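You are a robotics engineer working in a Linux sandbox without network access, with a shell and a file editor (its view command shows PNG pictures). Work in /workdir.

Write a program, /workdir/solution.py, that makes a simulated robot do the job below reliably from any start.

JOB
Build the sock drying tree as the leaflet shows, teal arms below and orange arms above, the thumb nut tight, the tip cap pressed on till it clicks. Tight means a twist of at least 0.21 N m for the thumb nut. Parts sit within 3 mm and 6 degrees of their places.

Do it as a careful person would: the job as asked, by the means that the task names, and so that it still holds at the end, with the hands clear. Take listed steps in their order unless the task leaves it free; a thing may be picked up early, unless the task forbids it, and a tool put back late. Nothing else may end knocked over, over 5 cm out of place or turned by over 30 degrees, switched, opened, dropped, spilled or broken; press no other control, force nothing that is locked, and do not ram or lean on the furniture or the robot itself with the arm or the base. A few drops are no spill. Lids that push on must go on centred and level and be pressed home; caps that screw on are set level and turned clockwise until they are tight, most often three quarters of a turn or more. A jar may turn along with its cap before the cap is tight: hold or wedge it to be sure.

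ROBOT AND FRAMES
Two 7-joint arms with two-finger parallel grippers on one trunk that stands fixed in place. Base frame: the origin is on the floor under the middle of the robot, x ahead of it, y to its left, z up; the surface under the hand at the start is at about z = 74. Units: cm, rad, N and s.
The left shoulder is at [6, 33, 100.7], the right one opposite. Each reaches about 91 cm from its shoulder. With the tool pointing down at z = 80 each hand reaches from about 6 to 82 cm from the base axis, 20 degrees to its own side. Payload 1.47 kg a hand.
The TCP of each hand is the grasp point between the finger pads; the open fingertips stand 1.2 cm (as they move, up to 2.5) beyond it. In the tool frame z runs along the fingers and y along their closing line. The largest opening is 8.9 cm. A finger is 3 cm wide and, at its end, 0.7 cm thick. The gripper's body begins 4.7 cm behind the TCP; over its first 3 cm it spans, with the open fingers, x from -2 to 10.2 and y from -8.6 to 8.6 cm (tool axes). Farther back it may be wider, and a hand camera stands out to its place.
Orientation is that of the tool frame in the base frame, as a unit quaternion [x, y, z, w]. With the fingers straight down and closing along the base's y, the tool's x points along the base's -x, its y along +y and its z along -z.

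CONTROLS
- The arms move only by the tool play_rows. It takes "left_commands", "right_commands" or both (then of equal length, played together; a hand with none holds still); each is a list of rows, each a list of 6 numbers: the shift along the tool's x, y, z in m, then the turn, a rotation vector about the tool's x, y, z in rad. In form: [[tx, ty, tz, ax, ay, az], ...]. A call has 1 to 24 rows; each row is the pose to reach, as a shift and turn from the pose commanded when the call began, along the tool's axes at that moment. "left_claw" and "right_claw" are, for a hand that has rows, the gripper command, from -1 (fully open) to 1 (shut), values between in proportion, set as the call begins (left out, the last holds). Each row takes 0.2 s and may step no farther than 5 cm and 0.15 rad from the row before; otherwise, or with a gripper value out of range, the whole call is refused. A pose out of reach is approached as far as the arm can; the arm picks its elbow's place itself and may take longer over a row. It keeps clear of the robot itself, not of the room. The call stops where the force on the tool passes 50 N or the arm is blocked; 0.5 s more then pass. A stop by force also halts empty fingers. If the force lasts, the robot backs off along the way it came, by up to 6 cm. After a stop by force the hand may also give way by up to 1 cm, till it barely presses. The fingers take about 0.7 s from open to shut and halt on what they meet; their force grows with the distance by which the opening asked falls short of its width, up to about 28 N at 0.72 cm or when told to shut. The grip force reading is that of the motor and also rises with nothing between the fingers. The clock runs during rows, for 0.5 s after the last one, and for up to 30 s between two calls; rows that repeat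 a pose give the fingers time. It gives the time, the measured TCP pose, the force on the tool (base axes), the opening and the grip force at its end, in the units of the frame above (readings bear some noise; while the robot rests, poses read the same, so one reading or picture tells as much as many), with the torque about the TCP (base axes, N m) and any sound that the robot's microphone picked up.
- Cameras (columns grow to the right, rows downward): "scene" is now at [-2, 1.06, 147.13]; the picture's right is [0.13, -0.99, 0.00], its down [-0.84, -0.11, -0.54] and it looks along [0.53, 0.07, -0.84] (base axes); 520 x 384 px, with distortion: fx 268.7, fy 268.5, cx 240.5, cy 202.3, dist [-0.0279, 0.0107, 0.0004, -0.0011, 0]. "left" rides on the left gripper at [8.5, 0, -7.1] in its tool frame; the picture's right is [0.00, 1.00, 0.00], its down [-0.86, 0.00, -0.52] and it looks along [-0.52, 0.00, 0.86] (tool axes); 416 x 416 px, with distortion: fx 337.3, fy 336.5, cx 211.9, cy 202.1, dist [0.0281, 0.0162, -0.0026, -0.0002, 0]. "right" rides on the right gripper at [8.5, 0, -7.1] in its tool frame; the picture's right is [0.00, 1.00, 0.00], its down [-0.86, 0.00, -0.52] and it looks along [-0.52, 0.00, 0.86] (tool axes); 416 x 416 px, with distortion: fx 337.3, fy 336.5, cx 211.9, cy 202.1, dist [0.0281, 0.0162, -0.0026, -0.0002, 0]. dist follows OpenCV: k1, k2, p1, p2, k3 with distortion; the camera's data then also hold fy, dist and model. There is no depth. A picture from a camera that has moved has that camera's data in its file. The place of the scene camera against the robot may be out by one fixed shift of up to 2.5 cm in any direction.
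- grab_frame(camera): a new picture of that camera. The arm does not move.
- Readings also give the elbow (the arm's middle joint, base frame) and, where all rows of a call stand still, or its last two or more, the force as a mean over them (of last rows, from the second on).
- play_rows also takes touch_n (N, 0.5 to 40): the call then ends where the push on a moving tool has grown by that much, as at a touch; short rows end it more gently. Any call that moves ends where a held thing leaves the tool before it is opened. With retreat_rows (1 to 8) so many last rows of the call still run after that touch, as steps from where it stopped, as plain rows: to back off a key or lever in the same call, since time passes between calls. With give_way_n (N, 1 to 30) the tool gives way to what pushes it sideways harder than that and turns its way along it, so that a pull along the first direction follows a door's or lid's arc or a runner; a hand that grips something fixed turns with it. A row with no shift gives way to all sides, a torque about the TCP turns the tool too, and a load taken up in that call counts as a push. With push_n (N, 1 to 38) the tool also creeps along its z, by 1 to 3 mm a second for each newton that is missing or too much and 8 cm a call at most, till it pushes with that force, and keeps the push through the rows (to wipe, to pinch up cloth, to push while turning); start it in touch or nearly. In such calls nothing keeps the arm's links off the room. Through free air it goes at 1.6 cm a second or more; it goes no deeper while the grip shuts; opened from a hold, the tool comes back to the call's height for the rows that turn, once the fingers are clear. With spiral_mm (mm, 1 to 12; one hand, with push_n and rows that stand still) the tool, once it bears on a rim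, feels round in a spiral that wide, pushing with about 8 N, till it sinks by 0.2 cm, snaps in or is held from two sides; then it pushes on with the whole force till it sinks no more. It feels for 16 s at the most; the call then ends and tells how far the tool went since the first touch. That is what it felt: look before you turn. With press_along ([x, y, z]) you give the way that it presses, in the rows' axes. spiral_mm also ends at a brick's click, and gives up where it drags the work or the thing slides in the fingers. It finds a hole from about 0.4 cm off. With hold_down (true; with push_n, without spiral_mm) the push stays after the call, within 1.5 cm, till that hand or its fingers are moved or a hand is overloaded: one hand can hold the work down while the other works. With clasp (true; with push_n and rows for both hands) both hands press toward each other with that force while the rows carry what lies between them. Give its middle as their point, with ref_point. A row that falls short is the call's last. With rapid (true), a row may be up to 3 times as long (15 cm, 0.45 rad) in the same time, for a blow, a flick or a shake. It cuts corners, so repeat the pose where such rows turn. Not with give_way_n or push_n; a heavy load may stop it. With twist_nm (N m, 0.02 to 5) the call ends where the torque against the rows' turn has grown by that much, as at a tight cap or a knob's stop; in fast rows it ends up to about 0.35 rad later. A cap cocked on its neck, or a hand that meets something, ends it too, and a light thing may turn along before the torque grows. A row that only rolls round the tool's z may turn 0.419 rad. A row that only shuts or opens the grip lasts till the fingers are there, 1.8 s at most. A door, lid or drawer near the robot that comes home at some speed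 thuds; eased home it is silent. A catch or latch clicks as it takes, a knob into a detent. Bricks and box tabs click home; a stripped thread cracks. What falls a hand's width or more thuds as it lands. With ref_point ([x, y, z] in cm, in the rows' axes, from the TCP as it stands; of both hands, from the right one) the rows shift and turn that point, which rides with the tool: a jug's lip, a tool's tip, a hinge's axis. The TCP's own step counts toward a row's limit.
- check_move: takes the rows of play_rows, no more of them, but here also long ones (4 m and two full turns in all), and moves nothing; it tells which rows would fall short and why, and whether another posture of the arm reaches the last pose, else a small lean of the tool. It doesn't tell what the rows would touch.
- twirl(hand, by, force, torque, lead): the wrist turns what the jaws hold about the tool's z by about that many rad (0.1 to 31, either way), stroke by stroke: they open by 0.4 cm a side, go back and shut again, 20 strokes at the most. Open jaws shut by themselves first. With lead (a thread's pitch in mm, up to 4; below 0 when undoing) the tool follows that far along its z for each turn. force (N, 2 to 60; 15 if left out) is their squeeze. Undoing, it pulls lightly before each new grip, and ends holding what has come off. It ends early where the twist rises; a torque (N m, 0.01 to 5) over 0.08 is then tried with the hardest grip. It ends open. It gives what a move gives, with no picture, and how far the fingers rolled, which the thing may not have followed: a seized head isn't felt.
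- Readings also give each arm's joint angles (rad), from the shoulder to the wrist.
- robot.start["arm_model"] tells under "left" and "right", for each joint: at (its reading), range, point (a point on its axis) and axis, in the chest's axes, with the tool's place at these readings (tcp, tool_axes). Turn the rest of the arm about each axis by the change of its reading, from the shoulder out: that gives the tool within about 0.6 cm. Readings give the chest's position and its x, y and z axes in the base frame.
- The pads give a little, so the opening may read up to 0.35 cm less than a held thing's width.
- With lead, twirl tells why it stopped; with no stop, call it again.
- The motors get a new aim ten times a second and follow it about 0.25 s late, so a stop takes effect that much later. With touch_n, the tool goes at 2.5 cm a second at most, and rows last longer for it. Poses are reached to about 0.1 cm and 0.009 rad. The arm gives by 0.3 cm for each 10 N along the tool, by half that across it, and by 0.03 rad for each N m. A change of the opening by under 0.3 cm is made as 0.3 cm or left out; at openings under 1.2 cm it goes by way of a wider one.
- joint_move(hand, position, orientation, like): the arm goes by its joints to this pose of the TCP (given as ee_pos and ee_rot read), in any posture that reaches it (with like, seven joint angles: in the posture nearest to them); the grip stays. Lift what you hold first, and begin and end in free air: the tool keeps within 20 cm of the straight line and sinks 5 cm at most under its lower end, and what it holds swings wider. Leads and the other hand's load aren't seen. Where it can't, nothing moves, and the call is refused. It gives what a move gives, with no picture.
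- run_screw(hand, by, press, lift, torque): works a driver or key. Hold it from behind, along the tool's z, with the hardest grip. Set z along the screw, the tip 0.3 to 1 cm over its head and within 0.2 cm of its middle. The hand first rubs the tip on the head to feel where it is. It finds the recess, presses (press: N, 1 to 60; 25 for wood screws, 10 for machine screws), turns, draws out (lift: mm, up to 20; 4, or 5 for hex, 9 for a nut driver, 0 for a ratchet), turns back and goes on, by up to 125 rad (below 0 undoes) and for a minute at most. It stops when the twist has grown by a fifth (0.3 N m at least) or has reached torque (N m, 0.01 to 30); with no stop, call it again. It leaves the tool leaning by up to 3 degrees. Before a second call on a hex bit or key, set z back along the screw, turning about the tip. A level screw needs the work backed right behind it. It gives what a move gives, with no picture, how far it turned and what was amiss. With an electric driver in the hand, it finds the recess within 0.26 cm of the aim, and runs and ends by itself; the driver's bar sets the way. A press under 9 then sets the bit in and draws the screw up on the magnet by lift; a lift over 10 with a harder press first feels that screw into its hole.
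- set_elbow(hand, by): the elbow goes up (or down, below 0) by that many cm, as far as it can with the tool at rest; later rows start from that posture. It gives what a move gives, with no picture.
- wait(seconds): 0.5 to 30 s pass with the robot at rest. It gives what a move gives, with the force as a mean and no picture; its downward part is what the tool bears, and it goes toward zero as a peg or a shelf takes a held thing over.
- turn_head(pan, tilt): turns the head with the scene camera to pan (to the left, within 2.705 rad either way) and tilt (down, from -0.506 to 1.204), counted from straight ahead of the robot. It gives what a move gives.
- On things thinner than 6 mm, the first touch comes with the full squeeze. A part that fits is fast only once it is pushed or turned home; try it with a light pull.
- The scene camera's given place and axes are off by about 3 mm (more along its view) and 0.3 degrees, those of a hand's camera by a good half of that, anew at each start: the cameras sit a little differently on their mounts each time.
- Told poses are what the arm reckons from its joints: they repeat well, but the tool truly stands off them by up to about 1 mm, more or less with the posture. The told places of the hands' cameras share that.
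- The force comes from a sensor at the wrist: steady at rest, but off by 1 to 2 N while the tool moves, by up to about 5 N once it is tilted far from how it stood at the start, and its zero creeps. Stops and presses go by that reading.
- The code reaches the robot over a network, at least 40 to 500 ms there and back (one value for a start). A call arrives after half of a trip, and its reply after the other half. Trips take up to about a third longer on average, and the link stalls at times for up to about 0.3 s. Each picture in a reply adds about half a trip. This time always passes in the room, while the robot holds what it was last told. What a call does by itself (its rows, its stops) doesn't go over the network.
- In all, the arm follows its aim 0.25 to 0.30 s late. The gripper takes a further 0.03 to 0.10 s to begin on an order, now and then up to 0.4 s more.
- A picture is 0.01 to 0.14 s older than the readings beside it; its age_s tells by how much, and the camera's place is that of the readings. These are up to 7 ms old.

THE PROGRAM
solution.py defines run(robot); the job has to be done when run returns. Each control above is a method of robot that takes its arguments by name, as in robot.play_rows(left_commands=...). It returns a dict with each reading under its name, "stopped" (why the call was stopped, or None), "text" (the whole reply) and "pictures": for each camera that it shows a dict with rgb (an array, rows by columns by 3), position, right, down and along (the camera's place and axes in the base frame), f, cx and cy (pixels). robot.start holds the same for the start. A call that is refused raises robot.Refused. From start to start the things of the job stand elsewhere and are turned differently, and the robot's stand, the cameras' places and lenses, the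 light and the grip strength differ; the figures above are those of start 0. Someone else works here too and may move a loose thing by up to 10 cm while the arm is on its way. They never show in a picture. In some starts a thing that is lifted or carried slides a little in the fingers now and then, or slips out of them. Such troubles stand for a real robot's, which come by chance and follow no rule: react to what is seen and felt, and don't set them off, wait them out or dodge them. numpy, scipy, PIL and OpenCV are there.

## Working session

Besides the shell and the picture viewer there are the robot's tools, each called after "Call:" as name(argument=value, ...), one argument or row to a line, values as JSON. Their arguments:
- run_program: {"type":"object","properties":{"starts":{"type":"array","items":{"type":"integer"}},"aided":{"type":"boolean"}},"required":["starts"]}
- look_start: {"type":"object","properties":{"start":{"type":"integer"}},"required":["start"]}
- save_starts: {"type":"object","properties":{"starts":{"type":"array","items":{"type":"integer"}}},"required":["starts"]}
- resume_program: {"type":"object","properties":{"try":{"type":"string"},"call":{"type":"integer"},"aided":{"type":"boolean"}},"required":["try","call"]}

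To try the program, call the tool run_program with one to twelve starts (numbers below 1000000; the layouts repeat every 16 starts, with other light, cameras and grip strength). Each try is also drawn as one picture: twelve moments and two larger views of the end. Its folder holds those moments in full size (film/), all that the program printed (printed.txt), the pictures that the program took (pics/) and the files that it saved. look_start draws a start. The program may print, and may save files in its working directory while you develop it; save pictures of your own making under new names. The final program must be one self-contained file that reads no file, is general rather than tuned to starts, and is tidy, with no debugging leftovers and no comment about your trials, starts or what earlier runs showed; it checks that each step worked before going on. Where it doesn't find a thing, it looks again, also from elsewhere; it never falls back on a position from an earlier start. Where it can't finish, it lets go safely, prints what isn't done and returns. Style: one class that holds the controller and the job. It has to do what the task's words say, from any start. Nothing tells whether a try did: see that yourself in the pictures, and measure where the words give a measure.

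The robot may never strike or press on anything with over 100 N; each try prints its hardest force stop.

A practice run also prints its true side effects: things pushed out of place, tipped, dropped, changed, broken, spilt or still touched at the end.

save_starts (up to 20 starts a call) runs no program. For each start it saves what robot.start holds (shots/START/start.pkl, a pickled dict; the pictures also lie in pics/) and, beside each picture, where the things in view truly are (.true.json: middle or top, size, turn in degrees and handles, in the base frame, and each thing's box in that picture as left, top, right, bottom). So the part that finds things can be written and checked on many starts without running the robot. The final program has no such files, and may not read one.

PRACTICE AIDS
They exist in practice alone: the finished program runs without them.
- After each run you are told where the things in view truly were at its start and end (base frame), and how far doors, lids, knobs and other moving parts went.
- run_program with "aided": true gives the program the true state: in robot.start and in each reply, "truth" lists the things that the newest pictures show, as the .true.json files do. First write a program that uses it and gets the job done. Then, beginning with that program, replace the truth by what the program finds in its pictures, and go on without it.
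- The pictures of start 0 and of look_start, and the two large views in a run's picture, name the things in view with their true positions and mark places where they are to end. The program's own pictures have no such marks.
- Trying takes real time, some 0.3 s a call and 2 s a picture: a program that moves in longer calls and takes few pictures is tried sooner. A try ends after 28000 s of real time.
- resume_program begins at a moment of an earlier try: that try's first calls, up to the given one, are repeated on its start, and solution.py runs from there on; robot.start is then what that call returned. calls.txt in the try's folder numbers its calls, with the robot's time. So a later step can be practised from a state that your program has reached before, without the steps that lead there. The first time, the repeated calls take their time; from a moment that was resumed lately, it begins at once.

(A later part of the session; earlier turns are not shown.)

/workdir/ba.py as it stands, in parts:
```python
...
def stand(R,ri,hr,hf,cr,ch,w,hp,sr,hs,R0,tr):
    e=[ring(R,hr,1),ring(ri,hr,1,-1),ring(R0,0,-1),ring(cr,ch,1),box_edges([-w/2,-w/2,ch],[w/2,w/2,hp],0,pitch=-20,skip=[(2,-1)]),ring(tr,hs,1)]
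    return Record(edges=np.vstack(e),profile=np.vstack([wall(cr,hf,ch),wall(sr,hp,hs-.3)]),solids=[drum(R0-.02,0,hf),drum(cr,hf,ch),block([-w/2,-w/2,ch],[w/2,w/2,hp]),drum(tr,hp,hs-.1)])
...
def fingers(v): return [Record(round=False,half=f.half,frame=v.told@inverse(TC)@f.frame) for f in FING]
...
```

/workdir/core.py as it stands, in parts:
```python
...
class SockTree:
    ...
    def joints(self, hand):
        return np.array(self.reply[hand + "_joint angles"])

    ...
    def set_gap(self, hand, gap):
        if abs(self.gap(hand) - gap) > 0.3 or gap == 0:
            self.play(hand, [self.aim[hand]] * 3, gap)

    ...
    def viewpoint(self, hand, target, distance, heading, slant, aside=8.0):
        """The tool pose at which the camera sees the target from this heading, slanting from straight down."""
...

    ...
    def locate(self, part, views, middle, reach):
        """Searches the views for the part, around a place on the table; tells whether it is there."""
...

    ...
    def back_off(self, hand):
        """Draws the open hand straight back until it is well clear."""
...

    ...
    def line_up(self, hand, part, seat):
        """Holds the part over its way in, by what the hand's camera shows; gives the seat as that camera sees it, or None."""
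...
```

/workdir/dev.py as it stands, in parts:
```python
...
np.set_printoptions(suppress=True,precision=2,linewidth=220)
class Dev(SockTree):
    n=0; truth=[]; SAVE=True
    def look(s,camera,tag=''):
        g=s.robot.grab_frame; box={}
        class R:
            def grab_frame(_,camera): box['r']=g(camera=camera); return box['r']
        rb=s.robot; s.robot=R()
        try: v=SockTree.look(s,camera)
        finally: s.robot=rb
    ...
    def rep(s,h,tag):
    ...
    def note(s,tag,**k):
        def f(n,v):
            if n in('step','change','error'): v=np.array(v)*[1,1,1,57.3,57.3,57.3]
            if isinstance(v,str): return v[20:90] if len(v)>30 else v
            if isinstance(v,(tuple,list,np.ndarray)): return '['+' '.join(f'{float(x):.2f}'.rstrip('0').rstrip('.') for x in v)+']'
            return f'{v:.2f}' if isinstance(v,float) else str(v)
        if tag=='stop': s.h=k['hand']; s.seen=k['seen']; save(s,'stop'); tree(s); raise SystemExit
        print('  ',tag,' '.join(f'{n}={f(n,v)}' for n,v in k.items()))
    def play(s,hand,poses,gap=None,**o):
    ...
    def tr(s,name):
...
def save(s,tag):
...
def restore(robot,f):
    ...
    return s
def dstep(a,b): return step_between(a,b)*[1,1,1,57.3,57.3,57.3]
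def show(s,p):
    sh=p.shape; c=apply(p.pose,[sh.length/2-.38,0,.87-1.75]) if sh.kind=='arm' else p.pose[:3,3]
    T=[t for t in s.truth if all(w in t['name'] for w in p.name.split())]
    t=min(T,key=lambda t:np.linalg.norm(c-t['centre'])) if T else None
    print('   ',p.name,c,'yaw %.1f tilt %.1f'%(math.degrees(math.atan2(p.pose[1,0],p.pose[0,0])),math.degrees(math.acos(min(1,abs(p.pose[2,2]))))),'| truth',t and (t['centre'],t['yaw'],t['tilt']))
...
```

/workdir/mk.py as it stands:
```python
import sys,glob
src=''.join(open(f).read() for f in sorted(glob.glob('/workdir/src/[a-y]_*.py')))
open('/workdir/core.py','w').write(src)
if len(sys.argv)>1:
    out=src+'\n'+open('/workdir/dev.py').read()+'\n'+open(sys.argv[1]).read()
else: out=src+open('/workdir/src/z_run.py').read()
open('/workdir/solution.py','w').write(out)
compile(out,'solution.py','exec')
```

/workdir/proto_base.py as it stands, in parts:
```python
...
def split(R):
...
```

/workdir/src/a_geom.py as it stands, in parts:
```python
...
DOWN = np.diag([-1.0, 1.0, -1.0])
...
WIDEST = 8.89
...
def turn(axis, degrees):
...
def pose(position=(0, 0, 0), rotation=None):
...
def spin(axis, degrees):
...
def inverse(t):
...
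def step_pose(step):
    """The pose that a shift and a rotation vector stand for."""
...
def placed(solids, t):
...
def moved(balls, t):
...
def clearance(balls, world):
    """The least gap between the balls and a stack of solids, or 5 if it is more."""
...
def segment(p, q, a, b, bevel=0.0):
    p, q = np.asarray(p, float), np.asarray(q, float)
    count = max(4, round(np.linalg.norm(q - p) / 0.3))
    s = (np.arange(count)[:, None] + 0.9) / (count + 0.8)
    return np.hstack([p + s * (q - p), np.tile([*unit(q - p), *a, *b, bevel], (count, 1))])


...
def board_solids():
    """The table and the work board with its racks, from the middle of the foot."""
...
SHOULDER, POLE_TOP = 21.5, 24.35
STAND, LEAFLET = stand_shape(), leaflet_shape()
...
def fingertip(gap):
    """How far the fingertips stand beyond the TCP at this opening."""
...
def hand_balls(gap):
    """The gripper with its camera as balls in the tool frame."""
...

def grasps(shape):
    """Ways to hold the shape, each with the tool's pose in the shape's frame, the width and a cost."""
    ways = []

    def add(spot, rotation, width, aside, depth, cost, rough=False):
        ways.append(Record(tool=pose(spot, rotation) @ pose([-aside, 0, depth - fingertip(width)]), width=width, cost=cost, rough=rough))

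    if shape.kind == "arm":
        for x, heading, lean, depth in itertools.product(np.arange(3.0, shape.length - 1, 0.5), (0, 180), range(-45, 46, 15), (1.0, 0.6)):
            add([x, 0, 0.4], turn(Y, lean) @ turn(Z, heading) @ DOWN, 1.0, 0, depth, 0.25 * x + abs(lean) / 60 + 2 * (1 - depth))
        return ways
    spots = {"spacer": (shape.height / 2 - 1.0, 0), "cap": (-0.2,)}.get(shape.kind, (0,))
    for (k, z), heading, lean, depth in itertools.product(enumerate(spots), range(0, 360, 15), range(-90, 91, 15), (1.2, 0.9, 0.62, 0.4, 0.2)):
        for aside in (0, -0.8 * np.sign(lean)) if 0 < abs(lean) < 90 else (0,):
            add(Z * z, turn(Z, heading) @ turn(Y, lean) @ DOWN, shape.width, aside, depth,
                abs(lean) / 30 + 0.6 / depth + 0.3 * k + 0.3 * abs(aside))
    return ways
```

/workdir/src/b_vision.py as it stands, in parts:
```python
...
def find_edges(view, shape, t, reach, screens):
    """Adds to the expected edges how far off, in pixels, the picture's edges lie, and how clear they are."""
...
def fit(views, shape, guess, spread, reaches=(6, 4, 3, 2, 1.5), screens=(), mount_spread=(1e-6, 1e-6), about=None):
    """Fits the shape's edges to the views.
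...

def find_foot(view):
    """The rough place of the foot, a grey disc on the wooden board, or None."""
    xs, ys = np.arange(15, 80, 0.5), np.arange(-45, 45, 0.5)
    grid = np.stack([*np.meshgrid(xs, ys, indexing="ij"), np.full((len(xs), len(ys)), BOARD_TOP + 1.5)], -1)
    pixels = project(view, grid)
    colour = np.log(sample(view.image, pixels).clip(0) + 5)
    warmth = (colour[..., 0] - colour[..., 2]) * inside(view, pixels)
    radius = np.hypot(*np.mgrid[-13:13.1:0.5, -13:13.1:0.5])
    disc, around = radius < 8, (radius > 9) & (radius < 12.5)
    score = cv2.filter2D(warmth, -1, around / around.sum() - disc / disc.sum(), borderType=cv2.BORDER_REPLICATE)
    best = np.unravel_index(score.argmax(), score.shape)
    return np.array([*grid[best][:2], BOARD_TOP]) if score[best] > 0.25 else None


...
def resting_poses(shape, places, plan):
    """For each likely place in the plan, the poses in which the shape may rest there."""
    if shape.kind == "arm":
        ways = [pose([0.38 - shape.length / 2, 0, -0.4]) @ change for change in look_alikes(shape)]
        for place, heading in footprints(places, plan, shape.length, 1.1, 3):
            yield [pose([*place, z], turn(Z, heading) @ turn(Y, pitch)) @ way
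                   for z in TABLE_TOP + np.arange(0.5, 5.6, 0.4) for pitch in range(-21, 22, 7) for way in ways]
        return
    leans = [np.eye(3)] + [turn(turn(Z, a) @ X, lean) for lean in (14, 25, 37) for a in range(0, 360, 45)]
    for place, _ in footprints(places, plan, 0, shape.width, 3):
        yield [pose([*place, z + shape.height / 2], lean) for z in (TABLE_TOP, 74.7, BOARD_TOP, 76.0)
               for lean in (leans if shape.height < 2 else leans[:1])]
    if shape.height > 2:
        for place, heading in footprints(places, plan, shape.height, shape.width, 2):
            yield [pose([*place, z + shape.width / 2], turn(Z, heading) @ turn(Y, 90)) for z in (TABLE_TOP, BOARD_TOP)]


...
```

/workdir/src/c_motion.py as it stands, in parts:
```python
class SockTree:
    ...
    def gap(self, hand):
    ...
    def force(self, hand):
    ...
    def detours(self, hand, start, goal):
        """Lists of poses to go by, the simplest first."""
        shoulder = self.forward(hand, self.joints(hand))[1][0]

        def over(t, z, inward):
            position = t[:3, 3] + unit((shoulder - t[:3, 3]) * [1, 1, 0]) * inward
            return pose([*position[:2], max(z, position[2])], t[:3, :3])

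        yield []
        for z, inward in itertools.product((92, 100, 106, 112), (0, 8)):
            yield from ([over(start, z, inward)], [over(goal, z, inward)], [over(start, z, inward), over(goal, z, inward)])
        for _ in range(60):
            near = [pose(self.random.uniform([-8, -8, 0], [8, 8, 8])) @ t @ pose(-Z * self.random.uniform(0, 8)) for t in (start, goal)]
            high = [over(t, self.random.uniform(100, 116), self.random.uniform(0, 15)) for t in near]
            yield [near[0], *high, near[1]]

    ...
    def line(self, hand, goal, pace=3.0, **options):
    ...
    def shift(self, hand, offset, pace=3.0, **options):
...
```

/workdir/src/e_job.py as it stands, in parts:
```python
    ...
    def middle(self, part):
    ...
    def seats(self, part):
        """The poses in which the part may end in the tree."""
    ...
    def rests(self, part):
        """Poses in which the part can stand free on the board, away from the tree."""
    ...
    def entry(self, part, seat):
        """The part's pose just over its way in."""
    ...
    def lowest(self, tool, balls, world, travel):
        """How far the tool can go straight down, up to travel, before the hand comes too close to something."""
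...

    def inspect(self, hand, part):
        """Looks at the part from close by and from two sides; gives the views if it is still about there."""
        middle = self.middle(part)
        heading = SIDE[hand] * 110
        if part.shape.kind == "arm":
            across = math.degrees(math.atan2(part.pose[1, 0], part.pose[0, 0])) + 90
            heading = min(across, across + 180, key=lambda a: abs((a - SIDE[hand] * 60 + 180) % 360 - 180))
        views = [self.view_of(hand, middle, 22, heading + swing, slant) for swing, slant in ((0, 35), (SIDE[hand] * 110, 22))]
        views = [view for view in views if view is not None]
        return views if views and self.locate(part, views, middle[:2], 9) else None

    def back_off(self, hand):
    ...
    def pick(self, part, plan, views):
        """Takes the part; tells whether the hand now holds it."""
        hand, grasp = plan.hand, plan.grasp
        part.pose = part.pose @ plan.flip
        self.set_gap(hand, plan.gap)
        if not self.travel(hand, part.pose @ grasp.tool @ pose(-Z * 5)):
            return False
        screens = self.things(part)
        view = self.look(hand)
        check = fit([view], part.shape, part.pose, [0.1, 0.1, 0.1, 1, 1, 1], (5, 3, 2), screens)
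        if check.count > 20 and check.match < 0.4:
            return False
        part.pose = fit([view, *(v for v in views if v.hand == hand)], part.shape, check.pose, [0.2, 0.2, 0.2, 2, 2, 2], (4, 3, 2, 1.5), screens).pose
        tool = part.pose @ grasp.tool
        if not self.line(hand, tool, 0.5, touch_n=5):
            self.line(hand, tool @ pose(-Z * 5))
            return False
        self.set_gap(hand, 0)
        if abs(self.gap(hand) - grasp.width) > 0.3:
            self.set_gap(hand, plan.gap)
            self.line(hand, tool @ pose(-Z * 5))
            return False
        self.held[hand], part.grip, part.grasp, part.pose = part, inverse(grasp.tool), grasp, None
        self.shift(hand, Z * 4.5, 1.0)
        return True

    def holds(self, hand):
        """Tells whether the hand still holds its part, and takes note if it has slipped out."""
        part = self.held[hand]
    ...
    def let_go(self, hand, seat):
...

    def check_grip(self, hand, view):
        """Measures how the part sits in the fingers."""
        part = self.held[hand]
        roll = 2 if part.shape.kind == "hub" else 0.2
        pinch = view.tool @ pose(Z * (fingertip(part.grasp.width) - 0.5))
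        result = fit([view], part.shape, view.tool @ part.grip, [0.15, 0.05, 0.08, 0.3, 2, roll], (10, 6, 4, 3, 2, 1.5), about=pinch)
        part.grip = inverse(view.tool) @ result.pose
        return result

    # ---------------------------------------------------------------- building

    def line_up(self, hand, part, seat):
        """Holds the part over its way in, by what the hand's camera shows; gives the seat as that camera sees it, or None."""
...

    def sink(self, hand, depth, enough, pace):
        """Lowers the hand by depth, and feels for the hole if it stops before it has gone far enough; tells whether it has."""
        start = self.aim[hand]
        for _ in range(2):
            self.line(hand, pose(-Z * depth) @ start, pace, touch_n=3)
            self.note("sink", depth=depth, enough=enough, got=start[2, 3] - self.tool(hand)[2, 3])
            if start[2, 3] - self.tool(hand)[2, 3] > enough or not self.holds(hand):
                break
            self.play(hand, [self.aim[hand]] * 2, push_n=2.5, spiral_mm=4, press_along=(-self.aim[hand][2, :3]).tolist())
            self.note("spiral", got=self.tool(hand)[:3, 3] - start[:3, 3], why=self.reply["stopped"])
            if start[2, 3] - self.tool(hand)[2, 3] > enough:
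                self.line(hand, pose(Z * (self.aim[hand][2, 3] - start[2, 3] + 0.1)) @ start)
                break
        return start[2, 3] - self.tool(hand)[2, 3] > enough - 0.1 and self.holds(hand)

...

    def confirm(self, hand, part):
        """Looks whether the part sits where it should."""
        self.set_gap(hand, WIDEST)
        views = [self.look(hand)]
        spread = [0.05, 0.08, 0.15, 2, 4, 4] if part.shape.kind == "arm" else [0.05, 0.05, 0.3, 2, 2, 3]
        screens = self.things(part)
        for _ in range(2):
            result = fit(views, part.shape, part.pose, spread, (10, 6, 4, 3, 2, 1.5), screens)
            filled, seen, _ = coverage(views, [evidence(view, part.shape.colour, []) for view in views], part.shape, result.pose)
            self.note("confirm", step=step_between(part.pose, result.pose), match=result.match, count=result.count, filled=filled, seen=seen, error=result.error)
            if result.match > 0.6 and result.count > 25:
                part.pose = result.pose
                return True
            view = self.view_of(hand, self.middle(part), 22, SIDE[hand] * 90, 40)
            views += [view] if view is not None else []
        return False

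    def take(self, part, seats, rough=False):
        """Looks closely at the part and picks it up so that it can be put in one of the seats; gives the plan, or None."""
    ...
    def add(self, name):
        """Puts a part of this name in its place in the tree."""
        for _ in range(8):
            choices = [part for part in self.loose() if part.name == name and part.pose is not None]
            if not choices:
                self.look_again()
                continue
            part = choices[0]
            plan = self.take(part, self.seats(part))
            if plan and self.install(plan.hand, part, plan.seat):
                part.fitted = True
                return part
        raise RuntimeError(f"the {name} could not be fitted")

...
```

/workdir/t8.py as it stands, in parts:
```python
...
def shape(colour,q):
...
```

```bash
cd /workdir && python3 - <<'EOF'
s=open('/workdir/src/a_geom.py').read()
a=s.index('def grasps(shape):')
s=s[:a]+'''def grasps(shape):
    """Ways to hold the shape: the tool's pose in the shape's frame, the width and a cost.

    A rough grasp is good enough to move the thing, but not to fit it.
    """
    ways = []

    def add(spot, rotation, width, aside, depth, cost, rough=False):
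        tool = pose(spot, rotation) @ pose([-aside, 0, depth - fingertip(width)])
        ways.append(Record(tool=tool, pinch=pose(spot, rotation), width=width, cost=cost, rough=rough))

    if shape.kind == "arm":
        end = shape.length - 0.38
        for heading, lean in itertools.product((0, 180), range(-45, 46, 15)):
            rotation = turn(Y, lean) @ turn(Z, heading) @ DOWN
            for x, depth in itertools.product(np.arange(-1, end + 1, 0.5), (1.6, 1.0, 0.6)):
                cost = 0.25 * max(x, 6 - x) + abs(lean) / 60 + 0.8 / depth
                add([x, 0, 0.4], rotation, 1.0, 0, depth, cost, rough=not 3 <= x < end - 1)
            add([end / 2, 0, 0.4], turn(X, 180) @ rotation, 1.0, 0, 0.2, 2 + abs(lean) / 60, rough=True)
            for x, side, depth in itertools.product(shape.clips, (90, -90), (0.7, 0.37)):
                add([x, 0, -0.95], turn(X, side) @ rotation, 3.5, 0, depth, 0.25 * x + abs(lean) / 60 + 0.8 / depth)
        return ways
    spots = {"spacer": (shape.height / 2 - 1.0, 0), "cap": (-0.2,)}.get(shape.kind, (0,))
    for (k, z), heading, lean, depth in itertools.product(enumerate(spots), range(0, 360, 15), range(-90, 91, 15), (1.2, 0.9, 0.6, 0.4, 0.2)):
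        for aside in (0, -0.8 * np.sign(lean)) if 0 < abs(lean) < 90 else (0,):
            add(Z * z, turn(Z, heading) @ turn(Y, lean) @ DOWN, shape.width, aside, depth,
                abs(lean) / 30 + 0.6 / depth + 0.3 * k + 0.3 * abs(aside), rough=shape.kind == "nut" and lean != 0)
    return ways
'''
s=s.replace("    count = max(4, round(np.linalg.norm(q - p) / 0.3))","    count = max(8 if bevel else 4, round(np.linalg.norm(q - p) / 0.3))")
open('/workdir/src/a_geom.py','w').write(s)

s=open('/workdir/src/b_vision.py').read()
s=s.replace('''def find_foot(view):''','''def best_fit(views, shape, guesses, spread, screens=(), about=None):
    """The best of the fits that start from the few most promising guesses."""
    def promise(t):
        edges = [find_edges(view, shape, t, 5, screens) for view in views]
        return sum((e.weight / (1 + (e.offset / 2.5) ** 2)).sum() for e in edges) / (10 + sum(len(e.weight) for e in edges))

    starts = [guesses[0], *sorted(guesses[1:], key=promise)[-4:]]
    results = [fit(views, shape, t, spread, (8, 6, 4, 3, 2, 1.5), screens, about=about) for t in starts]
    return max(results, key=lambda result: result.match + 0.04 * (result is results[0]))


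def find_foot(view):''')
s=s.replace('''    if shape.height > 2:
        for place''','''    if shape.height > 1:
        for place''')
open('/workdir/src/b_vision.py','w').write(s)

s=open('/workdir/src/e_job.py').read()
a=s.index('    def check_grip'); b=s.index('    # ---------------------------------------------------------------- building')
s=s[:a]+'''    def check_grip(self, hand, view):
        """Measures how the part sits in the fingers, between which it may have slid or turned."""
        part = self.held[hand]
        pinch = inverse(part.grasp.tool) @ part.grasp.pinch
        slides = itertools.product((0, -0.35, 0.35, -0.7, 0.7), (0, -0.3, 0.3, 0.6, 0.9, 1.2), (0, -4, 4, -9, 9, -15, 15))
        guesses = [view.tool @ pose([x, 0, z]) @ pinch @ spin(Y, a) @ inverse(pinch) @ part.grip for x, z, a in slides]
        roll = 2 if part.shape.kind == "hub" else 0.2
        result = best_fit([view], part.shape, guesses, [0.15, 0.05, 0.1, 0.3, 2, roll], about=view.tool @ pinch)
        part.grip = inverse(view.tool) @ result.pose
        return result

'''+s[b:]
a=s.index('    def sink'); b=s.index('    def confirm')
s=s[:a]+'''    def sink(self, hand, caught, depth, pace):
        """Lowers the hand by depth and feels for the hole if it stops before the part has caught in it; tells whether it has."""
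        start = self.aim[hand]

        def sunk():
            return start[2, 3] - self.tool(hand)[2, 3]

        self.line(hand, pose(-Z * min(depth, caught + 0.2)) @ start, pace, touch_n=3)
        self.note("sink", caught=caught, depth=depth, got=sunk())
        for _ in range(2):
            if sunk() < caught and self.holds(hand):
                self.play(hand, [self.aim[hand]] * 2, push_n=2.5, spiral_mm=4, press_along=(-self.aim[hand][2, :3]).tolist())
                self.note("spiral", got=self.tool(hand)[:3, 3] - start[:3, 3], why=self.reply["stopped"])
        if sunk() < caught or not self.holds(hand):
            return False
        self.line(hand, pose(-Z * depth) @ start, 0.25, touch_n=6)
        self.note("home", got=self.tool(hand)[:3, 3] - start[:3, 3], force=self.force(hand))
        return sunk() > depth - 0.5

    def slide_in(self, hand, part, seat):
        """Lowers a part on the pole, or an arm's peg into its socket, as far as the hand can go."""
        travel = self.entry(part, seat)[2, 3] - seat[2, 3]
        if part.shape.kind == "arm":
            return self.sink(hand, 1.0, travel, 0.15)
        depth = self.lowest(self.aim[hand], hand_balls(self.gap(hand) + 0.5), self.world(hand), travel)
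        return self.sink(hand, min(depth - 0.25, POLE_TOP - SHOULDER + 1.3), depth, 0.25)

    def put_down(self, hand, part, rest):
        """Sets the held part down gently; tells whether the hand is now empty."""
        if self.travel(hand, pose(Z * 2) @ self.entry(part, rest) @ inverse(part.grip)):
            self.check_grip(hand, self.look(hand))
            tool = rest @ inverse(part.grip)
            if self.line(hand, pose(Z * 1.0) @ tool, 1.0, touch_n=4):
                self.line(hand, tool, 0.2, touch_n=3)
            if self.holds(hand):
                self.let_go(hand, self.tool(hand) @ part.grip)
        return not self.holds(hand)

    def set_aside(self, part):
        """Moves the part to a free spot on the board."""
        plan = self.take(part, self.rests(part), rough=True)
        if plan:
            self.put_down(plan.hand, part, plan.seat)
        return plan

'''+s[b:]
s=s.replace('''        self.held[hand], part.grip, part.grasp, part.pose = part, inverse(grasp.tool), grasp, None
        self.shift(hand, Z * 4.5, 1.0)
        return True
''','''        self.held[hand], part.grip, part.grasp, part.pose = part, inverse(grasp.tool), grasp, None
        world, balls = self.world(hand), hand_balls(grasp.width)
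        heights = itertools.takewhile(lambda z: clearance(moved(balls, pose(Z * z) @ tool), world) > 0.3, np.arange(1, 5, 0.5))
        self.shift(hand, Z * max(heights, default=0.5), 1.0)
        return self.holds(hand)
''')
s=s.replace('''            plan = self.take(part, self.seats(part))
''','''            if self.plan(part, self.seats(part)) is None:
                self.set_aside(part)
                continue
            plan = self.take(part, self.seats(part))
''')
s=s.replace('''        return views if views and self.locate(part, views, middle[:2], 9) else None
''','''        if not views or not self.locate(part, views, middle[:2], 12):
            return None
        return views if np.linalg.norm(self.middle(part) - middle) < 3 or not again else self.inspect(hand, part, False)
''').replace("def inspect(self, hand, part):","def inspect(self, hand, part, again=True):")
open('/workdir/src/e_job.py','w').write(s)

s=open('/workdir/src/c_motion.py').read()
s=s.replace('''        for _ in range(60):
            near''','''        for back in (6, 12):
            near = [t @ pose(-Z * back) for t in (start, goal)]
            yield [near[0], *(over(t, 108, 0) for t in near), near[1]]
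        for _ in range(60):
            near''')
open('/workdir/src/c_motion.py','w').write(s)
s=open('/workdir/dev.py').read()
s=s.replace("print('  ',tag,","print(f' {time.time()-T0:.0f}/{time.process_time():.0f}',tag,").replace("class Dev(","T0=time.time()\nclass Dev(")
s=s.replace("[sh.length/2-.38,0,.87-1.75]","[sh.length/2-.31,0,-.94]")
open('/workdir/dev.py','w').write(s)
EOF
cat > e3.py <<'EOF'
def run(robot):
    s=restore(robot,'/workdir/runs/019_start20/state_13.pk'); p=s.parts[14]
    s.ground=placed(board_solids(),s.board)
    s.note('begin')
    r=s.rests(p); s.note('rests',a=r[0][:3,3],b=r[-1][:3,3])
    b=s.set_aside(p); s.note('aside',a=p.pose[:3,3]); save(s,'aside')
    s.add('thumb nut')
EOF
python3 mk.py e3.py
```

```text
(no output)
```

Call:
resume_program(
  try="019_start20",
  call=382,
  aided=true,
)

```text
start 20: the program crashed; ended at 1171 s after 78 calls; force stops 0; side effects: none; picture: runs/020_start20/film.png
truly, at the start (base frame, cm): long spacer middle [66.2, -7.1, 77.7], turned -31.0 degrees; teal hub middle [47.1, 37.5, 75.9], turned -82.0 degrees; teal clip arm middle [37.3, 23.3, 77.5], turned 90.0 degrees; teal clip arm middle [41.8, 23.3, 77.5], turned 90.0 degrees; teal clip arm middle [46.3, 23.3, 77.5], turned 90.0 degrees; teal clip arm middle [50.8, 23.3, 77.5], turned 90.0 degrees; lock disc middle [59.3, 22.7, 76.3], turned -90.0 degrees; short spacer middle [66.9, 0.4, 76.5], turned -127.0 degrees; orange hub middle [55.8, -36.2, 76.0], turned -149.0 degrees; orange clip arm middle [37.3, -25.3, 77.5], turned -90.0 degrees; orange clip arm middle [41.8, -25.3, 77.5], turned -90.0 degrees; orange clip arm middle [46.3, -25.3, 77.5], turned -90.0 degrees; orange clip arm middle [50.8, -25.3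, 77.5], turned -90.0 degrees; lock disc middle [59.3, -26.3, 76.3], turned -90.0 degrees; thumb nut middle [35.2, -3.5, 75.9], turned -6.0 degrees; yellow tip cap middle [35.0, 5.0, 76.2], turned 171.0 degrees
truly, at the end (base frame, cm): teal clip arm middle [37.2, 23.2, 77.5], turned 90.0 degrees; teal clip arm middle [46.3, 23.3, 77.5], turned 90.0 degrees; teal clip arm middle [41.7, -0.9, 77.8], turned 171.0 degrees; lock disc middle [59.3, 22.7, 76.3], turned -90.0 degrees; short spacer middle [46.1, 0.3, 78.0], turned -157.0 degrees; orange hub middle [55.8, -36.2, 76.0], turned -149.0 degrees; orange clip arm middle [37.3, -25.3, 77.5], turned -90.0 degrees; orange clip arm middle [41.8, -25.3, 77.5], turned -90.0 degrees; orange clip arm middle [50.8, -25.3, 77.5], turned -90.0 degrees; thumb nut middle [35.2, -3.5, 75.9], turned -6.0 degrees; yellow tip cap middle [35.0, 5.0, 76.2], turned 171.0 degrees; weighted tree foot middle [49.9, -1.8, 87.4], turned -89.0 degrees; sock tree work board middle [48.8, -1.8, 76.2], turned -90.0 degrees
 1170/1 begin 
 1170/1 rests a=[37.81 -14.78 75.89] b=[39.81 -16.78 75.89]
   PLAY failed left 383 short [ 37.35  43.32 113.96] [ 30.  46. 110.] gap 8.88
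 1198/10 aside a=[35.23 -3.5 75.87]
== saved aside at call 389
Traceback (most recent call last):
  File "solution.py", line 1365, in run
    s.add('thumb nut')
    ~~~~~^^^^^^^^^^^^^
  File "solution.py", line 1279, in add
    raise RuntimeError(f"the {name} could not be fitted")
RuntimeError: the thumb nut could not be fitted
```

```bash
cd /workdir
cat > e3.py <<'EOF'
def tw(s,h,**k):
    s.reply=s.robot.twirl(hand=h,**k); s.aim[h]=s.tool(h); s.rep(h,f'twirl {k} {time.time()-T0:.0f}'); print('   q7',s.joints(h)[6]); s.look(h); s.tr('nut'); s.tr('foot')
def run(robot):
    s=restore(robot,'/workdir/runs/011_start20/state_survey.pk'); p=s.parts[14]
    s.ground=placed(board_solids(),s.board)
    seats=[s.stand@pose(Z*22.2,turn(Z,a)) for a in range(0,360,15)]
    b=s.take(p,seats); h=b.hand
    seen=s.line_up(h,p,b.seat); s.h=h; save(s,'over'); t0=s.aim[h]; print(t0[:3,3],seen[:3,3],inverse(p.grip)[:3,3])
    s.line(h,pose(-Z*3)@t0,.15,touch_n=3); s.rep(h,'touch'); s.look(h); s.tr('nut'); save(s,'on')
    tw(s,h,by=3.0,force=15,lead=1.25,torque=0.3)
    tw(s,h,by=6.28,force=15,lead=1.25,torque=0.3)
EOF
python3 mk.py e3.py
```

```text
(no output)
```

Call:
resume_program(
  try="011_start20",
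  call=51,
  aided=true,
)

```text
start 20: the program ran to its end; ended at 163 s after 20 calls; force stops 0; side effects: none; picture: runs/021_start20/film.png
truly, at the start (base frame, cm): long spacer middle [66.2, -7.1, 77.7], turned -31.0 degrees; teal hub middle [47.1, 37.5, 75.9], turned -82.0 degrees; teal clip arm middle [37.3, 23.3, 77.5], turned 90.0 degrees; teal clip arm middle [41.8, 23.3, 77.5], turned 90.0 degrees; teal clip arm middle [46.3, 23.3, 77.5], turned 90.0 degrees; teal clip arm middle [50.8, 23.3, 77.5], turned 90.0 degrees; lock disc middle [59.3, 22.7, 76.3], turned -90.0 degrees; short spacer middle [66.9, 0.4, 76.5], turned -127.0 degrees; orange hub middle [55.8, -36.2, 76.0], turned -149.0 degrees; orange clip arm middle [37.3, -25.3, 77.5], turned -90.0 degrees; orange clip arm middle [41.8, -25.3, 77.5], turned -90.0 degrees; orange clip arm middle [46.3, -25.3, 77.5], turned -90.0 degrees; orange clip arm middle [50.8, -25.3, 77.5], turned -90.0 degrees; lock disc middle [59.3, -26.3, 76.3], turned -90.0 degrees; thumb nut middle [35.2, -3.5, 75.9], turned -6.0 degrees; yellow tip cap middle [35.0, 5.0, 76.2], turned 171.0 degrees
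truly, at the end (base frame, cm): long spacer middle [66.2, -7.1, 77.7], turned -31.0 degrees; teal hub middle [47.1, 37.5, 75.9], turned -82.0 degrees; teal clip arm middle [37.3, 23.3, 77.5], turned 90.0 degrees; teal clip arm middle [41.8, 23.3, 77.5], turned 90.0 degrees; teal clip arm middle [46.3, 23.3, 77.5], turned 90.0 degrees; teal clip arm middle [50.8, 23.3, 77.5], turned 90.0 degrees; lock disc middle [59.3, 22.7, 76.3], turned -90.0 degrees; short spacer middle [66.9, 0.4, 76.5], turned -127.0 degrees; orange hub middle [55.8, -36.2, 76.0], turned -149.0 degrees; orange clip arm middle [37.3, -25.3, 77.5], turned -90.0 degrees; orange clip arm middle [41.8, -25.3, 77.5], turned -90.0 degrees; orange clip arm middle [46.3, -25.3, 77.5], turned -90.0 degrees; orange clip arm middle [50.8, -25.3, 77.5], turned -90.0 degrees; lock disc middle [59.3, -26.3, 76.3], turned -90.0 degrees; thumb nut middle [49.8, -1.8, 98.1], turned -57.0 degrees; yellow tip cap middle [35.0, 5.0, 76.2], turned 171.0 degrees
 9/1 take name=thumb nut hand=right grasp=[0 0 1.87] tilt=0.00 cost=0.94
 29/2 line_up grip=[0.91 55] change=[0.06 0.01 -0.11 0 1.29 0] stand=[0.96 472] shift=[-0.04 -0 -0.02]
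== saved over at call 65
[ 49.83  -1.76 103.02] [49.77 -1.79 97.37] [-0.01 -0.06  1.98]
touch 117.3 [49.83, -1.8, 100.12] F [-0.1, -0.2, 0.9] T [0.02, 0.03, 0.0] gap 2.97 28.2 stopped in row 21 (right hand): the force on the tool changed by as much as was asked; the commanded pose now  []
   truth thumb nut [49.8, -1.8, 98.3] 113.0 0
== saved on at call 67
twirl {'by': 3.0, 'force': 15, 'lead': 1.25, 'torque': 0.3} 81 133.9 [49.77, -1.81, 100.03] F [0.0, 0.1, 0.3] T [-0.01, 0.0, 0.01] gap 4.49 0.1  ['fingers rolled: 3.002', 'strokes: 3']
   q7 0.997
   truth thumb nut [49.8, -1.8, 98.3] -60.0 0
twirl {'by': 6.28, 'force': 15, 'lead': 1.25, 'torque': 0.3} 147 162.7 [49.78, -1.83, 99.9] F [-0.1, 0.2, 0.4] T [-0.04, -0.03, 0.01] gap 4.46 0.1  ['fingers rolled: 6.283', 'strokes: 4']
   q7 1.014
   truth thumb nut [49.8, -1.8, 98.1] -57.0 0
```

```bash
cd /workdir && cat > e3.py <<'EOF'
def tw(s,h,**k):
    s.reply=s.robot.twirl(hand=h,**k); s.aim[h]=s.tool(h); s.rep(h,f'twirl {k} {time.time()-T0:.0f}'); print('   q7',s.joints(h)[6]); s.look(h); s.tr('nut'); s.tr('foot')
def roll(s,h,by,lead=0,**o):
    n=math.ceil(abs(by)/.4); t=s.aim[h]
    return s.play(h,[t@step_pose([0,0,lead*by*k/n/6.283,0,0,by*k/n]) for k in range(1,n+1)],**o)
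def rollrows(s,h,by,lead=0,**o):
    n=math.ceil(abs(by)/.4); t=s.aim[h]
    s.reply=s.robot.play_rows(**{h+'_commands':[[0,0,lead*by*k/n/628.3,0,0,by*k/n] for k in range(1,n+1)]},**o)
    s.aim[h]=s.tool(h) if s.reply['stopped'] else t@step_pose([0,0,lead*by/6.283,0,0,by])
def run(robot):
    s=restore(robot,'/workdir/runs/021_start20/state_on.pk'); p=s.parts[14]; h=s.h; s.SAVE=False
    for k in range(10):
        q=s.joints(h)[6]
        rollrows(s,h,2.6-q,.125,twist_nm=.1); l=s.reply
        print(k,f'{time.time()-T0:.0f}',l['t'],'q',q,s.joints(h)[6],l[h+'_ee_pos'],l[h+'_contact_force'],l[h+'_wrist_torque'],(l['stopped'] or '')[:120])
        if l['stopped']: break
        s.set_gap(h,4.0); rollrows(s,h,-2.6-s.joints(h)[6]); s.set_gap(h,0)
    s.look(h); s.tr('nut'); s.tr('foot'); save(s,'snug')
    tw(s,h,by=3.0,force=15,lead=1.25,torque=0.3)
EOF
python3 mk.py e3.py
```

```text
(no output)
```

Call:
resume_program(
  try="021_start20",
  call=67,
  aided=true,
)

```text
start 20: the program ran to its end; ended at 206 s after 32 calls; force stops 0; side effects: none; picture: runs/022_start20/film.png
truly, at the start (base frame, cm): long spacer middle [66.2, -7.1, 77.7], turned -31.0 degrees; teal hub middle [47.1, 37.5, 75.9], turned -82.0 degrees; teal clip arm middle [37.3, 23.3, 77.5], turned 90.0 degrees; teal clip arm middle [41.8, 23.3, 77.5], turned 90.0 degrees; teal clip arm middle [46.3, 23.3, 77.5], turned 90.0 degrees; teal clip arm middle [50.8, 23.3, 77.5], turned 90.0 degrees; lock disc middle [59.3, 22.7, 76.3], turned -90.0 degrees; short spacer middle [66.9, 0.4, 76.5], turned -127.0 degrees; orange hub middle [55.8, -36.2, 76.0], turned -149.0 degrees; orange clip arm middle [37.3, -25.3, 77.5], turned -90.0 degrees; orange clip arm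 middle [41.8, -25.3, 77.5], turned -90.0 degrees; orange clip arm middle [46.3, -25.3, 77.5], turned -90.0 degrees; orange clip arm middle [50.8, -25.3, 77.5], turned -90.0 degrees; lock disc middle [59.3, -26.3, 76.3], turned -90.0 degrees; thumb nut middle [35.2, -3.5, 75.9], turned -6.0 degrees; yellow tip cap middle [35.0, 5.0, 76.2], turned 171.0 degrees
truly, at the end (base frame, cm): long spacer middle [66.2, -7.1, 77.7], turned -31.0 degrees; teal hub middle [47.1, 37.6, 75.9], turned -82.0 degrees; teal clip arm middle [37.3, 23.3, 77.5], turned 90.0 degrees; teal clip arm middle [41.8, 23.3, 77.5], turned 90.0 degrees; teal clip arm middle [46.3, 23.3, 77.5], turned 90.0 degrees; teal clip arm middle [50.8, 23.3, 77.5], turned 90.0 degrees; lock disc middle [59.3, 22.7, 76.3], turned -90.0 degrees; short spacer middle [66.9, 0.4, 76.5], turned -127.0 degrees; orange hub middle [55.8, -36.2, 76.0], turned -149.0 degrees; orange clip arm middle [37.3, -25.3, 77.5], turned -90.0 degrees; orange clip arm middle [41.8, -25.3, 77.5], turned -90.0 degrees; orange clip arm middle [46.3, -25.3, 77.5], turned -90.0 degrees; orange clip arm middle [50.8, -25.3, 77.5], turned -90.0 degrees; lock disc middle [59.3, -26.3, 76.3], turned -90.0 degrees; thumb nut middle [49.8, -1.7, 97.6], turned 113.0 degrees; yellow tip cap middle [35.0, 5.0, 76.2], turned 171.0 degrees
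0 48 120.0 q 0.08 2.587 [49.78, -1.86, 100.1] [-2.5, -3.1, 1.5] [-0.22, -0.08, 0.03] 
1 72 130.5 q -2.543 2.541 [49.78, -1.76, 100.02] [-3.5, -1.3, 0.6] [-0.11, 0.0, 0.03] 
2 94 140.3 q -2.541 2.546 [49.78, -1.72, 99.86] [-2.9, 0.0, -0.1] [-0.05, -0.04, 0.04] 
3 120 151.0 q -2.543 2.541 [49.79, -1.7, 99.78] [-2.2, 2.1, 0.1] [-0.07, -0.03, 0.03] 
4 147 160.8 q -2.531 2.545 [49.84, -1.72, 99.69] [-2.7, 2.5, 0.4] [-0.26, -0.02, 0.04] 
5 174 171.7 q -2.538 2.536 [49.8, -1.68, 99.6] [-1.8, 1.7, 0.4] [-0.04, -0.04, 0.03] 
6 207 182.9 q -2.541 2.55 [49.82, -1.72, 99.49] [-0.1, 1.1, 0.3] [-0.21, 0.04, -0.02] 
7 232 193.1 q -2.543 1.47 [49.83, -1.77, 99.42] [-0.7, 0.0, 0.6] [-0.04, 0.08, -0.18] stopped in row 12 (right hand): the torque grew by the amount asked; the commanded pose is now the measured one
   truth thumb nut [49.8, -1.7, 97.6] 128.0 0
== saved snug at call 97
twirl {'by': 3.0, 'force': 15, 'lead': 1.25, 'torque': 0.3} 264 205.4 [49.82, -1.77, 99.43] F [0.0, 0.4, 0.5] T [-0.06, -0.01, -0.01] gap 4.49 0.1 the twist at the wrist rose to the torque asked for ['fingers rolled: 0.017', 'strokes: 2']
   q7 1.719
   truth thumb nut [49.8, -1.7, 97.6] 113.0 0
```

```bash
cd /workdir && python3 - <<'EOF'
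s=open('e3.py').read()
s=s[:s.index('def run')]+'''def foot(s):
    v=s.look('left'); r=fit([v],STAND,s.stand,[.2,.2,.03,.1,.1,10],(6,4,3,2,1.5,1.5)); print('   foot',dstep(s.stand,r.pose),r.match); s.tr('foot'); s.tr('nut')
def run(robot):
    s=restore(robot,'/workdir/runs/022_start20/state_snug.pk'); p=s.parts[14]; h=s.h
    print(s.travel('left',s.viewpoint('left',s.stand[:3,3]+Z*14,30,90,60,0))); foot(s)
    for k in range(14):
        rollrows(s,h,.04); l=s.reply
        print(k,s.joints(h)[6],l[h+'_contact_force'],l[h+'_wrist_torque'],[x for x in l['text'].split('\\n') if 'heard' in x])
        if k%4==3: foot(s)
        if l[h+'_wrist_torque'][2]>.6 or l[h+'_wrist_torque'][2]<-.6: break
    foot(s)
    s.set_gap(h,5); print(s.reply[h+'_wrist_torque']); foot(s)
'''
open('e3.py','w').write(s)
EOF
python3 mk.py e3.py
```

```text
(no output)
```

Call:
resume_program(
  try="022_start20",
  call=97,
  aided=true,
)

```text
start 20: the program ran to its end; ended at 210 s after 21 calls; force stops 0; side effects: none; picture: runs/023_start20/film.png
truly, at the start (base frame, cm): long spacer middle [66.2, -7.1, 77.7], turned -31.0 degrees; teal hub middle [47.1, 37.5, 75.9], turned -82.0 degrees; teal clip arm middle [37.3, 23.3, 77.5], turned 90.0 degrees; teal clip arm middle [41.8, 23.3, 77.5], turned 90.0 degrees; teal clip arm middle [46.3, 23.3, 77.5], turned 90.0 degrees; teal clip arm middle [50.8, 23.3, 77.5], turned 90.0 degrees; lock disc middle [59.3, 22.7, 76.3], turned -90.0 degrees; short spacer middle [66.9, 0.4, 76.5], turned -127.0 degrees; orange hub middle [55.8, -36.2, 76.0], turned -149.0 degrees; orange clip arm middle [37.3, -25.3, 77.5], turned -90.0 degrees; orange clip arm middle [41.8, -25.3, 77.5], turned -90.0 degrees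; orange clip arm middle [46.3, -25.3, 77.5], turned -90.0 degrees; orange clip arm middle [50.8, -25.3, 77.5], turned -90.0 degrees; lock disc middle [59.3, -26.3, 76.3], turned -90.0 degrees; thumb nut middle [35.2, -3.5, 75.9], turned -6.0 degrees; yellow tip cap middle [35.0, 5.0, 76.2], turned 171.0 degrees
truly, at the end (base frame, cm): long spacer middle [66.2, -7.1, 77.7], turned -31.0 degrees; teal hub middle [47.1, 37.6, 75.9], turned -82.0 degrees; teal clip arm middle [37.3, 23.3, 77.5], turned 90.0 degrees; teal clip arm middle [41.8, 23.3, 77.5], turned 90.0 degrees; teal clip arm middle [46.3, 23.3, 77.5], turned 90.0 degrees; teal clip arm middle [50.8, 23.3, 77.5], turned 90.0 degrees; lock disc middle [59.3, 22.7, 76.3], turned -90.0 degrees; short spacer middle [66.9, 0.4, 76.5], turned -127.0 degrees; orange hub middle [55.8, -36.2, 76.0], turned -149.0 degrees; orange clip arm middle [37.3, -25.3, 77.5], turned -90.0 degrees; orange clip arm middle [41.8, -25.3, 77.5], turned -90.0 degrees; orange clip arm middle [46.3, -25.3, 77.5], turned -90.0 degrees; orange clip arm middle [50.8, -25.3, 77.5], turned -90.0 degrees; lock disc middle [59.3, -26.3, 76.3], turned -90.0 degrees; thumb nut middle [49.8, -1.7, 97.6], turned 115.0 degrees; yellow tip cap middle [35.0, 5.0, 76.2], turned 171.0 degrees
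False
   foot [0. 0. 0. 0. 0. 0.] 0.0
   truth thumb nut [49.8, -1.7, 97.6] 128.0 0
0 1.501 [0.1, -0.7, 0.5] [-0.07, -0.05, 0.2] []
1 1.541 [-0.5, -0.2, 0.3] [-0.05, -0.19, 0.21] []
2 1.581 [-0.6, 0.2, 0.6] [-0.05, -0.13, 0.22] []
3 1.616 [-0.6, 0.0, 0.2] [-0.03, -0.12, 0.26] []
   foot [0. 0. 0. 0. 0. 0.] 0.0
   truth thumb nut [49.8, -1.7, 97.6] 120.0 0
4 1.656 [-0.4, 0.1, 0.5] [-0.03, -0.1, 0.28] []
5 1.698 [-0.5, 0.2, 0.3] [-0.07, -0.08, 0.27] []
6 1.738 [0.0, 0.7, 0.5] [-0.08, 0.02, 0.29] []
7 1.782 [0.0, 0.8, 0.5] [-0.07, 0.02, 0.25] []
   foot [0. 0. 0. 0. 0. 0.] 0.0
   truth thumb nut [49.8, -1.7, 97.6] 115.0 0
8 1.822 [0.0, 0.9, 0.3] [-0.09, 0.01, 0.23] []
9 1.864 [0.0, 0.9, 0.4] [-0.06, 0.01, 0.16] []
10 1.902 [-0.3, 0.5, 0.7] [-0.02, -0.02, 0.13] []
11 1.939 [0.3, 1.1, 0.4] [-0.05, 0.02, 0.1] []
   foot [0. 0. 0. 0. 0. 0.] 0.0
   truth thumb nut [49.8, -1.7, 97.6] 115.0 0
12 1.979 [0.0, 0.5, 0.4] [-0.06, 0.05, 0.07] []
13 2.019 [0.1, 0.5, 0.5] [-0.05, 0.05, 0.04] []
   foot [0. 0. 0. 0. 0. 0.] 0.0
   truth thumb nut [49.8, -1.7, 97.6] 115.0 0
[-0.06, 0.0, -0.01]
   foot [0. 0. 0. 0. 0. 0.] 0.0
   truth thumb nut [49.8, -1.7, 97.6] 115.0 0
```

```bash
cd /workdir && python3 - <<'EOF'
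s=open('e3.py').read()
s=s[:s.index('def foot')]+'''def foot(s,h):
    v=s.look(h); r=fit([v],STAND,s.stand,[.2,.2,.03,.1,.1,10],(6,4,3,2,1.5,1.5)); print('   foot',dstep(s.stand,r.pose),r.match,r.error[5]*57)
def run(robot):
    s=restore(robot,'/workdir/runs/022_start20/state_snug.pk'); p=s.parts[14]; h=s.h
    for t in (.3,.36,.45):
        tw(s,h,by=.8,force=15,lead=1.25,torque=t)
    s.held[h]=None; p.pose=s.stand@pose(Z*22.4); s.back_off(h); s.set_gap(h,WIDEST); foot(s,h); save(s,'tight')
    p=s.parts[15]
    seats=[s.stand@pose(Z*24.2,turn(Z,a)) for a in range(0,360,15)]
    b=s.take(p,seats); h=b.hand
    seen=s.line_up(h,p,b.seat); s.h=h; t0=s.aim[h]; print(t0[:3,3],seen[:3,3],inverse(p.grip)[:3,3])
    s.line(h,pose(-Z*3)@t0,.15,touch_n=3); s.rep(h,'touch'); s.look(h); s.tr('cap')
    s.let_go(h,s.tool(h)@p.grip); s.look(h); s.tr('cap'); save(s,'capon')
    s.set_gap(h,0); s.line(h,pose([*seen[:2,3],p.pose[2,3]+1.05+2.43+.6],s.aim[h][:3,:3]))
    s.shift(h,-Z*2,.15,touch_n=3); s.rep(h,'touch')
    for f in (10,20,30,38):
        s.play(h,[s.aim[h]]*8,push_n=f); s.rep(h,f'push {f}')
    s.shift(h,Z*5); s.set_gap(h,WIDEST); s.look(h); s.tr('cap')
'''
open('e3.py','w').write(s)
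EOF
python3 mk.py e3.py
```

```text
(no output)
```

Call:
resume_program(
  try="022_start20",
  call=97,
  aided=true,
)

```text
start 20: the program ran to its end; ended at 302 s after 42 calls; force stops 0; side effects: none; picture: runs/024_start20/film.png
truly, at the start (base frame, cm): long spacer middle [66.2, -7.1, 77.7], turned -31.0 degrees; teal hub middle [47.1, 37.5, 75.9], turned -82.0 degrees; teal clip arm middle [37.3, 23.3, 77.5], turned 90.0 degrees; teal clip arm middle [41.8, 23.3, 77.5], turned 90.0 degrees; teal clip arm middle [46.3, 23.3, 77.5], turned 90.0 degrees; teal clip arm middle [50.8, 23.3, 77.5], turned 90.0 degrees; lock disc middle [59.3, 22.7, 76.3], turned -90.0 degrees; short spacer middle [66.9, 0.4, 76.5], turned -127.0 degrees; orange hub middle [55.8, -36.2, 76.0], turned -149.0 degrees; orange clip arm middle [37.3, -25.3, 77.5], turned -90.0 degrees; orange clip arm middle [41.8, -25.3, 77.5], turned -90.0 degrees; orange clip arm middle [46.3, -25.3, 77.5], turned -90.0 degrees; orange clip arm middle [50.8, -25.3, 77.5], turned -90.0 degrees; lock disc middle [59.3, -26.3, 76.3], turned -90.0 degrees; thumb nut middle [35.2, -3.5, 75.9], turned -6.0 degrees; yellow tip cap middle [35.0, 5.0, 76.2], turned 171.0 degrees
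truly, at the end (base frame, cm): long spacer middle [66.2, -7.1, 77.7], turned -31.0 degrees; teal hub middle [47.1, 37.6, 75.9], turned -82.0 degrees; teal clip arm middle [37.3, 23.3, 77.5], turned 90.0 degrees; teal clip arm middle [41.8, 23.3, 77.5], turned 90.0 degrees; teal clip arm middle [46.3, 23.3, 77.5], turned 90.0 degrees; teal clip arm middle [50.8, 23.3, 77.5], turned 90.0 degrees; lock disc middle [59.3, 22.7, 76.3], turned -90.0 degrees; short spacer middle [66.9, 0.4, 76.5], turned -127.0 degrees; orange hub middle [55.8, -36.2, 76.0], turned -149.0 degrees; orange clip arm middle [37.3, -25.3, 77.5], turned -90.0 degrees; orange clip arm middle [41.8, -25.3, 77.5], turned -90.0 degrees; orange clip arm middle [46.3, -25.3, 77.5], turned -90.0 degrees; orange clip arm middle [50.8, -25.3, 77.5], turned -90.0 degrees; lock disc middle [59.3, -26.3, 76.3], turned -90.0 degrees; thumb nut middle [49.9, -1.8, 97.6], turned 113.0 degrees; yellow tip cap middle [49.9, -1.8, 99.7], turned -55.0 degrees
twirl {'by': 0.8, 'force': 15, 'lead': 1.25, 'torque': 0.3} 29 205.4 [49.84, -1.75, 99.43] F [0.3, 0.1, 0.4] T [-0.01, 0.02, -0.01] gap 4.49 0.1 the twist at the wrist rose to the torque asked for ['fingers rolled: 0.157', 'strokes: 2']
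   q7 1.623
   truth thumb nut [49.8, -1.7, 97.6] 113.0 0
twirl {'by': 0.8, 'force': 15, 'lead': 1.25, 'torque': 0.36} 68 220.2 [49.84, -1.74, 99.43] F [0.1, 0.2, 0.3] T [-0.04, 0.01, -0.02] gap 4.39 0.0 the twist at the wrist rose to the torque asked for ['fingers rolled: 0.471', 'strokes: 2']
   q7 2.169
   truth thumb nut [49.8, -1.7, 97.6] 113.0 0
twirl {'by': 0.8, 'force': 15, 'lead': 1.25, 'torque': 0.45} 98 232.3 [49.84, -1.78, 99.43] F [0.2, 0.1, 0.6] T [0.0, 0.03, -0.01] gap 4.19 0.1 the twist at the wrist rose to the torque asked for ['fingers rolled: 0.0', 'strokes: 2']
   q7 2.176
   truth thumb nut [49.8, -1.7, 97.6] 113.0 0
   foot [ 0.04  0.08 -0.02  0.03 -0.01  1.11] 0.9406175771971497 0.6638367848195185
== saved tight at call 106
 115/1 take name=tip cap hand=left grasp=[0 0 1.7] tilt=0.00 cost=0.93
 139/2 line_up grip=[0.89 9] change=[-0.14 0.01 -0.05 -0 0.28 0] stand=[0.9 464] shift=[0.03 0.03 -0.01]
[ 49.72  -1.69 103.14] [49.84 -1.75 99.38] [0.13 0.05 1.75]
touch 281.4 [49.84, -1.74, 101.7] F [0.3, 0.6, 0.5] T [-0.09, 0.02, 0.01] gap 1.95 27.7 stopped in row 12 (left hand): the force on the tool changed by as much as was asked; the commanded pose now l []
   truth yellow tip cap [49.8, -1.7, 99.9] -54.0 1
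   truth yellow tip cap [49.8, -1.7, 99.8] -54.0 0
== saved capon at call 129
touch 289.4 [49.78, -1.68, 103.32] F [-0.3, 0.6, 0.6] T [-0.07, -0.04, 0.01] gap 0.0 21.5 stopped in row 8 (left hand): the force on the tool changed by as much as was asked; the commanded pose now li []
push 10 291.7 [49.83, -1.71, 103.3] F [-1.2, 2.6, 9.4] T [-0.04, 0.03, 0.01] gap 0.0 22.0  []
push 20 294.0 [49.85, -1.72, 103.25] F [-3.9, 3.5, 19.3] T [0.01, 0.03, 0.01] gap 0.0 22.3  []
   heard: snap 135
push 30 296.3 [49.88, -1.77, 103.17] F [-6.6, 5.5, 30.2] T [0.12, 0.16, 0.04] gap 0.0 21.7  ['heard: snap']
push 38 298.6 [49.89, -1.79, 103.15] F [-9.6, 7.9, 37.8] T [0.18, 0.18, 0.03] gap 0.0 22.1  []
   PLAY failed left 137 short [ 49.91  -1.77 105.07] [ 49.89  -1.79 108.15] gap 0.0
   truth yellow tip cap [49.9, -1.8, 99.7] -55.0 0
```

```bash
cd /workdir && cat > e3.py <<'EOF'
def ex(s,h,tag):
    l=s.reply; print(tag,l['t'],l[h+'_ee_pos'],l[h+'_contact_force'],'|',l['stopped'],[x for x in l['text'].split('\n') if not x.startswith(('left_','right_','chest','head','t:','stopped'))],[k for k in l if 'hear' in k or 'sound' in k or 'mean' in k])
def run(robot):
    s=restore(robot,'/workdir/runs/011_start20/state_survey.pk'); h='left'
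    s.set_gap(h,0); top=pose(s.stand[:3,3]+Z*(24.35+2.43+.8),turn(Z,90)@DOWN); print(s.travel(h,pose(Z*3)@top)); s.line(h,top); ex(s,h,'over')
    for mode in ({},{'give_way_n':2}):
        s.shift(h,-Z*2,.15,touch_n=3); ex(s,h,'touch')
        for f in (15,36):
            try: s.play(h,[s.aim[h]]*8,push_n=f,**mode); ex(s,h,f'push {f}')
            except robot.Refused as e: print(e)
        s.play(h,[s.aim[h]]*2); ex(s,h,'still')
        a=s.aim[h]; s.shift(h,Z*4,1.0); print(s.tool(h)[:3,3]-a[:3,3]); s.line(h,top); ex(s,h,'back')
EOF
python3 mk.py e3.py
```

```text
(no output)
```

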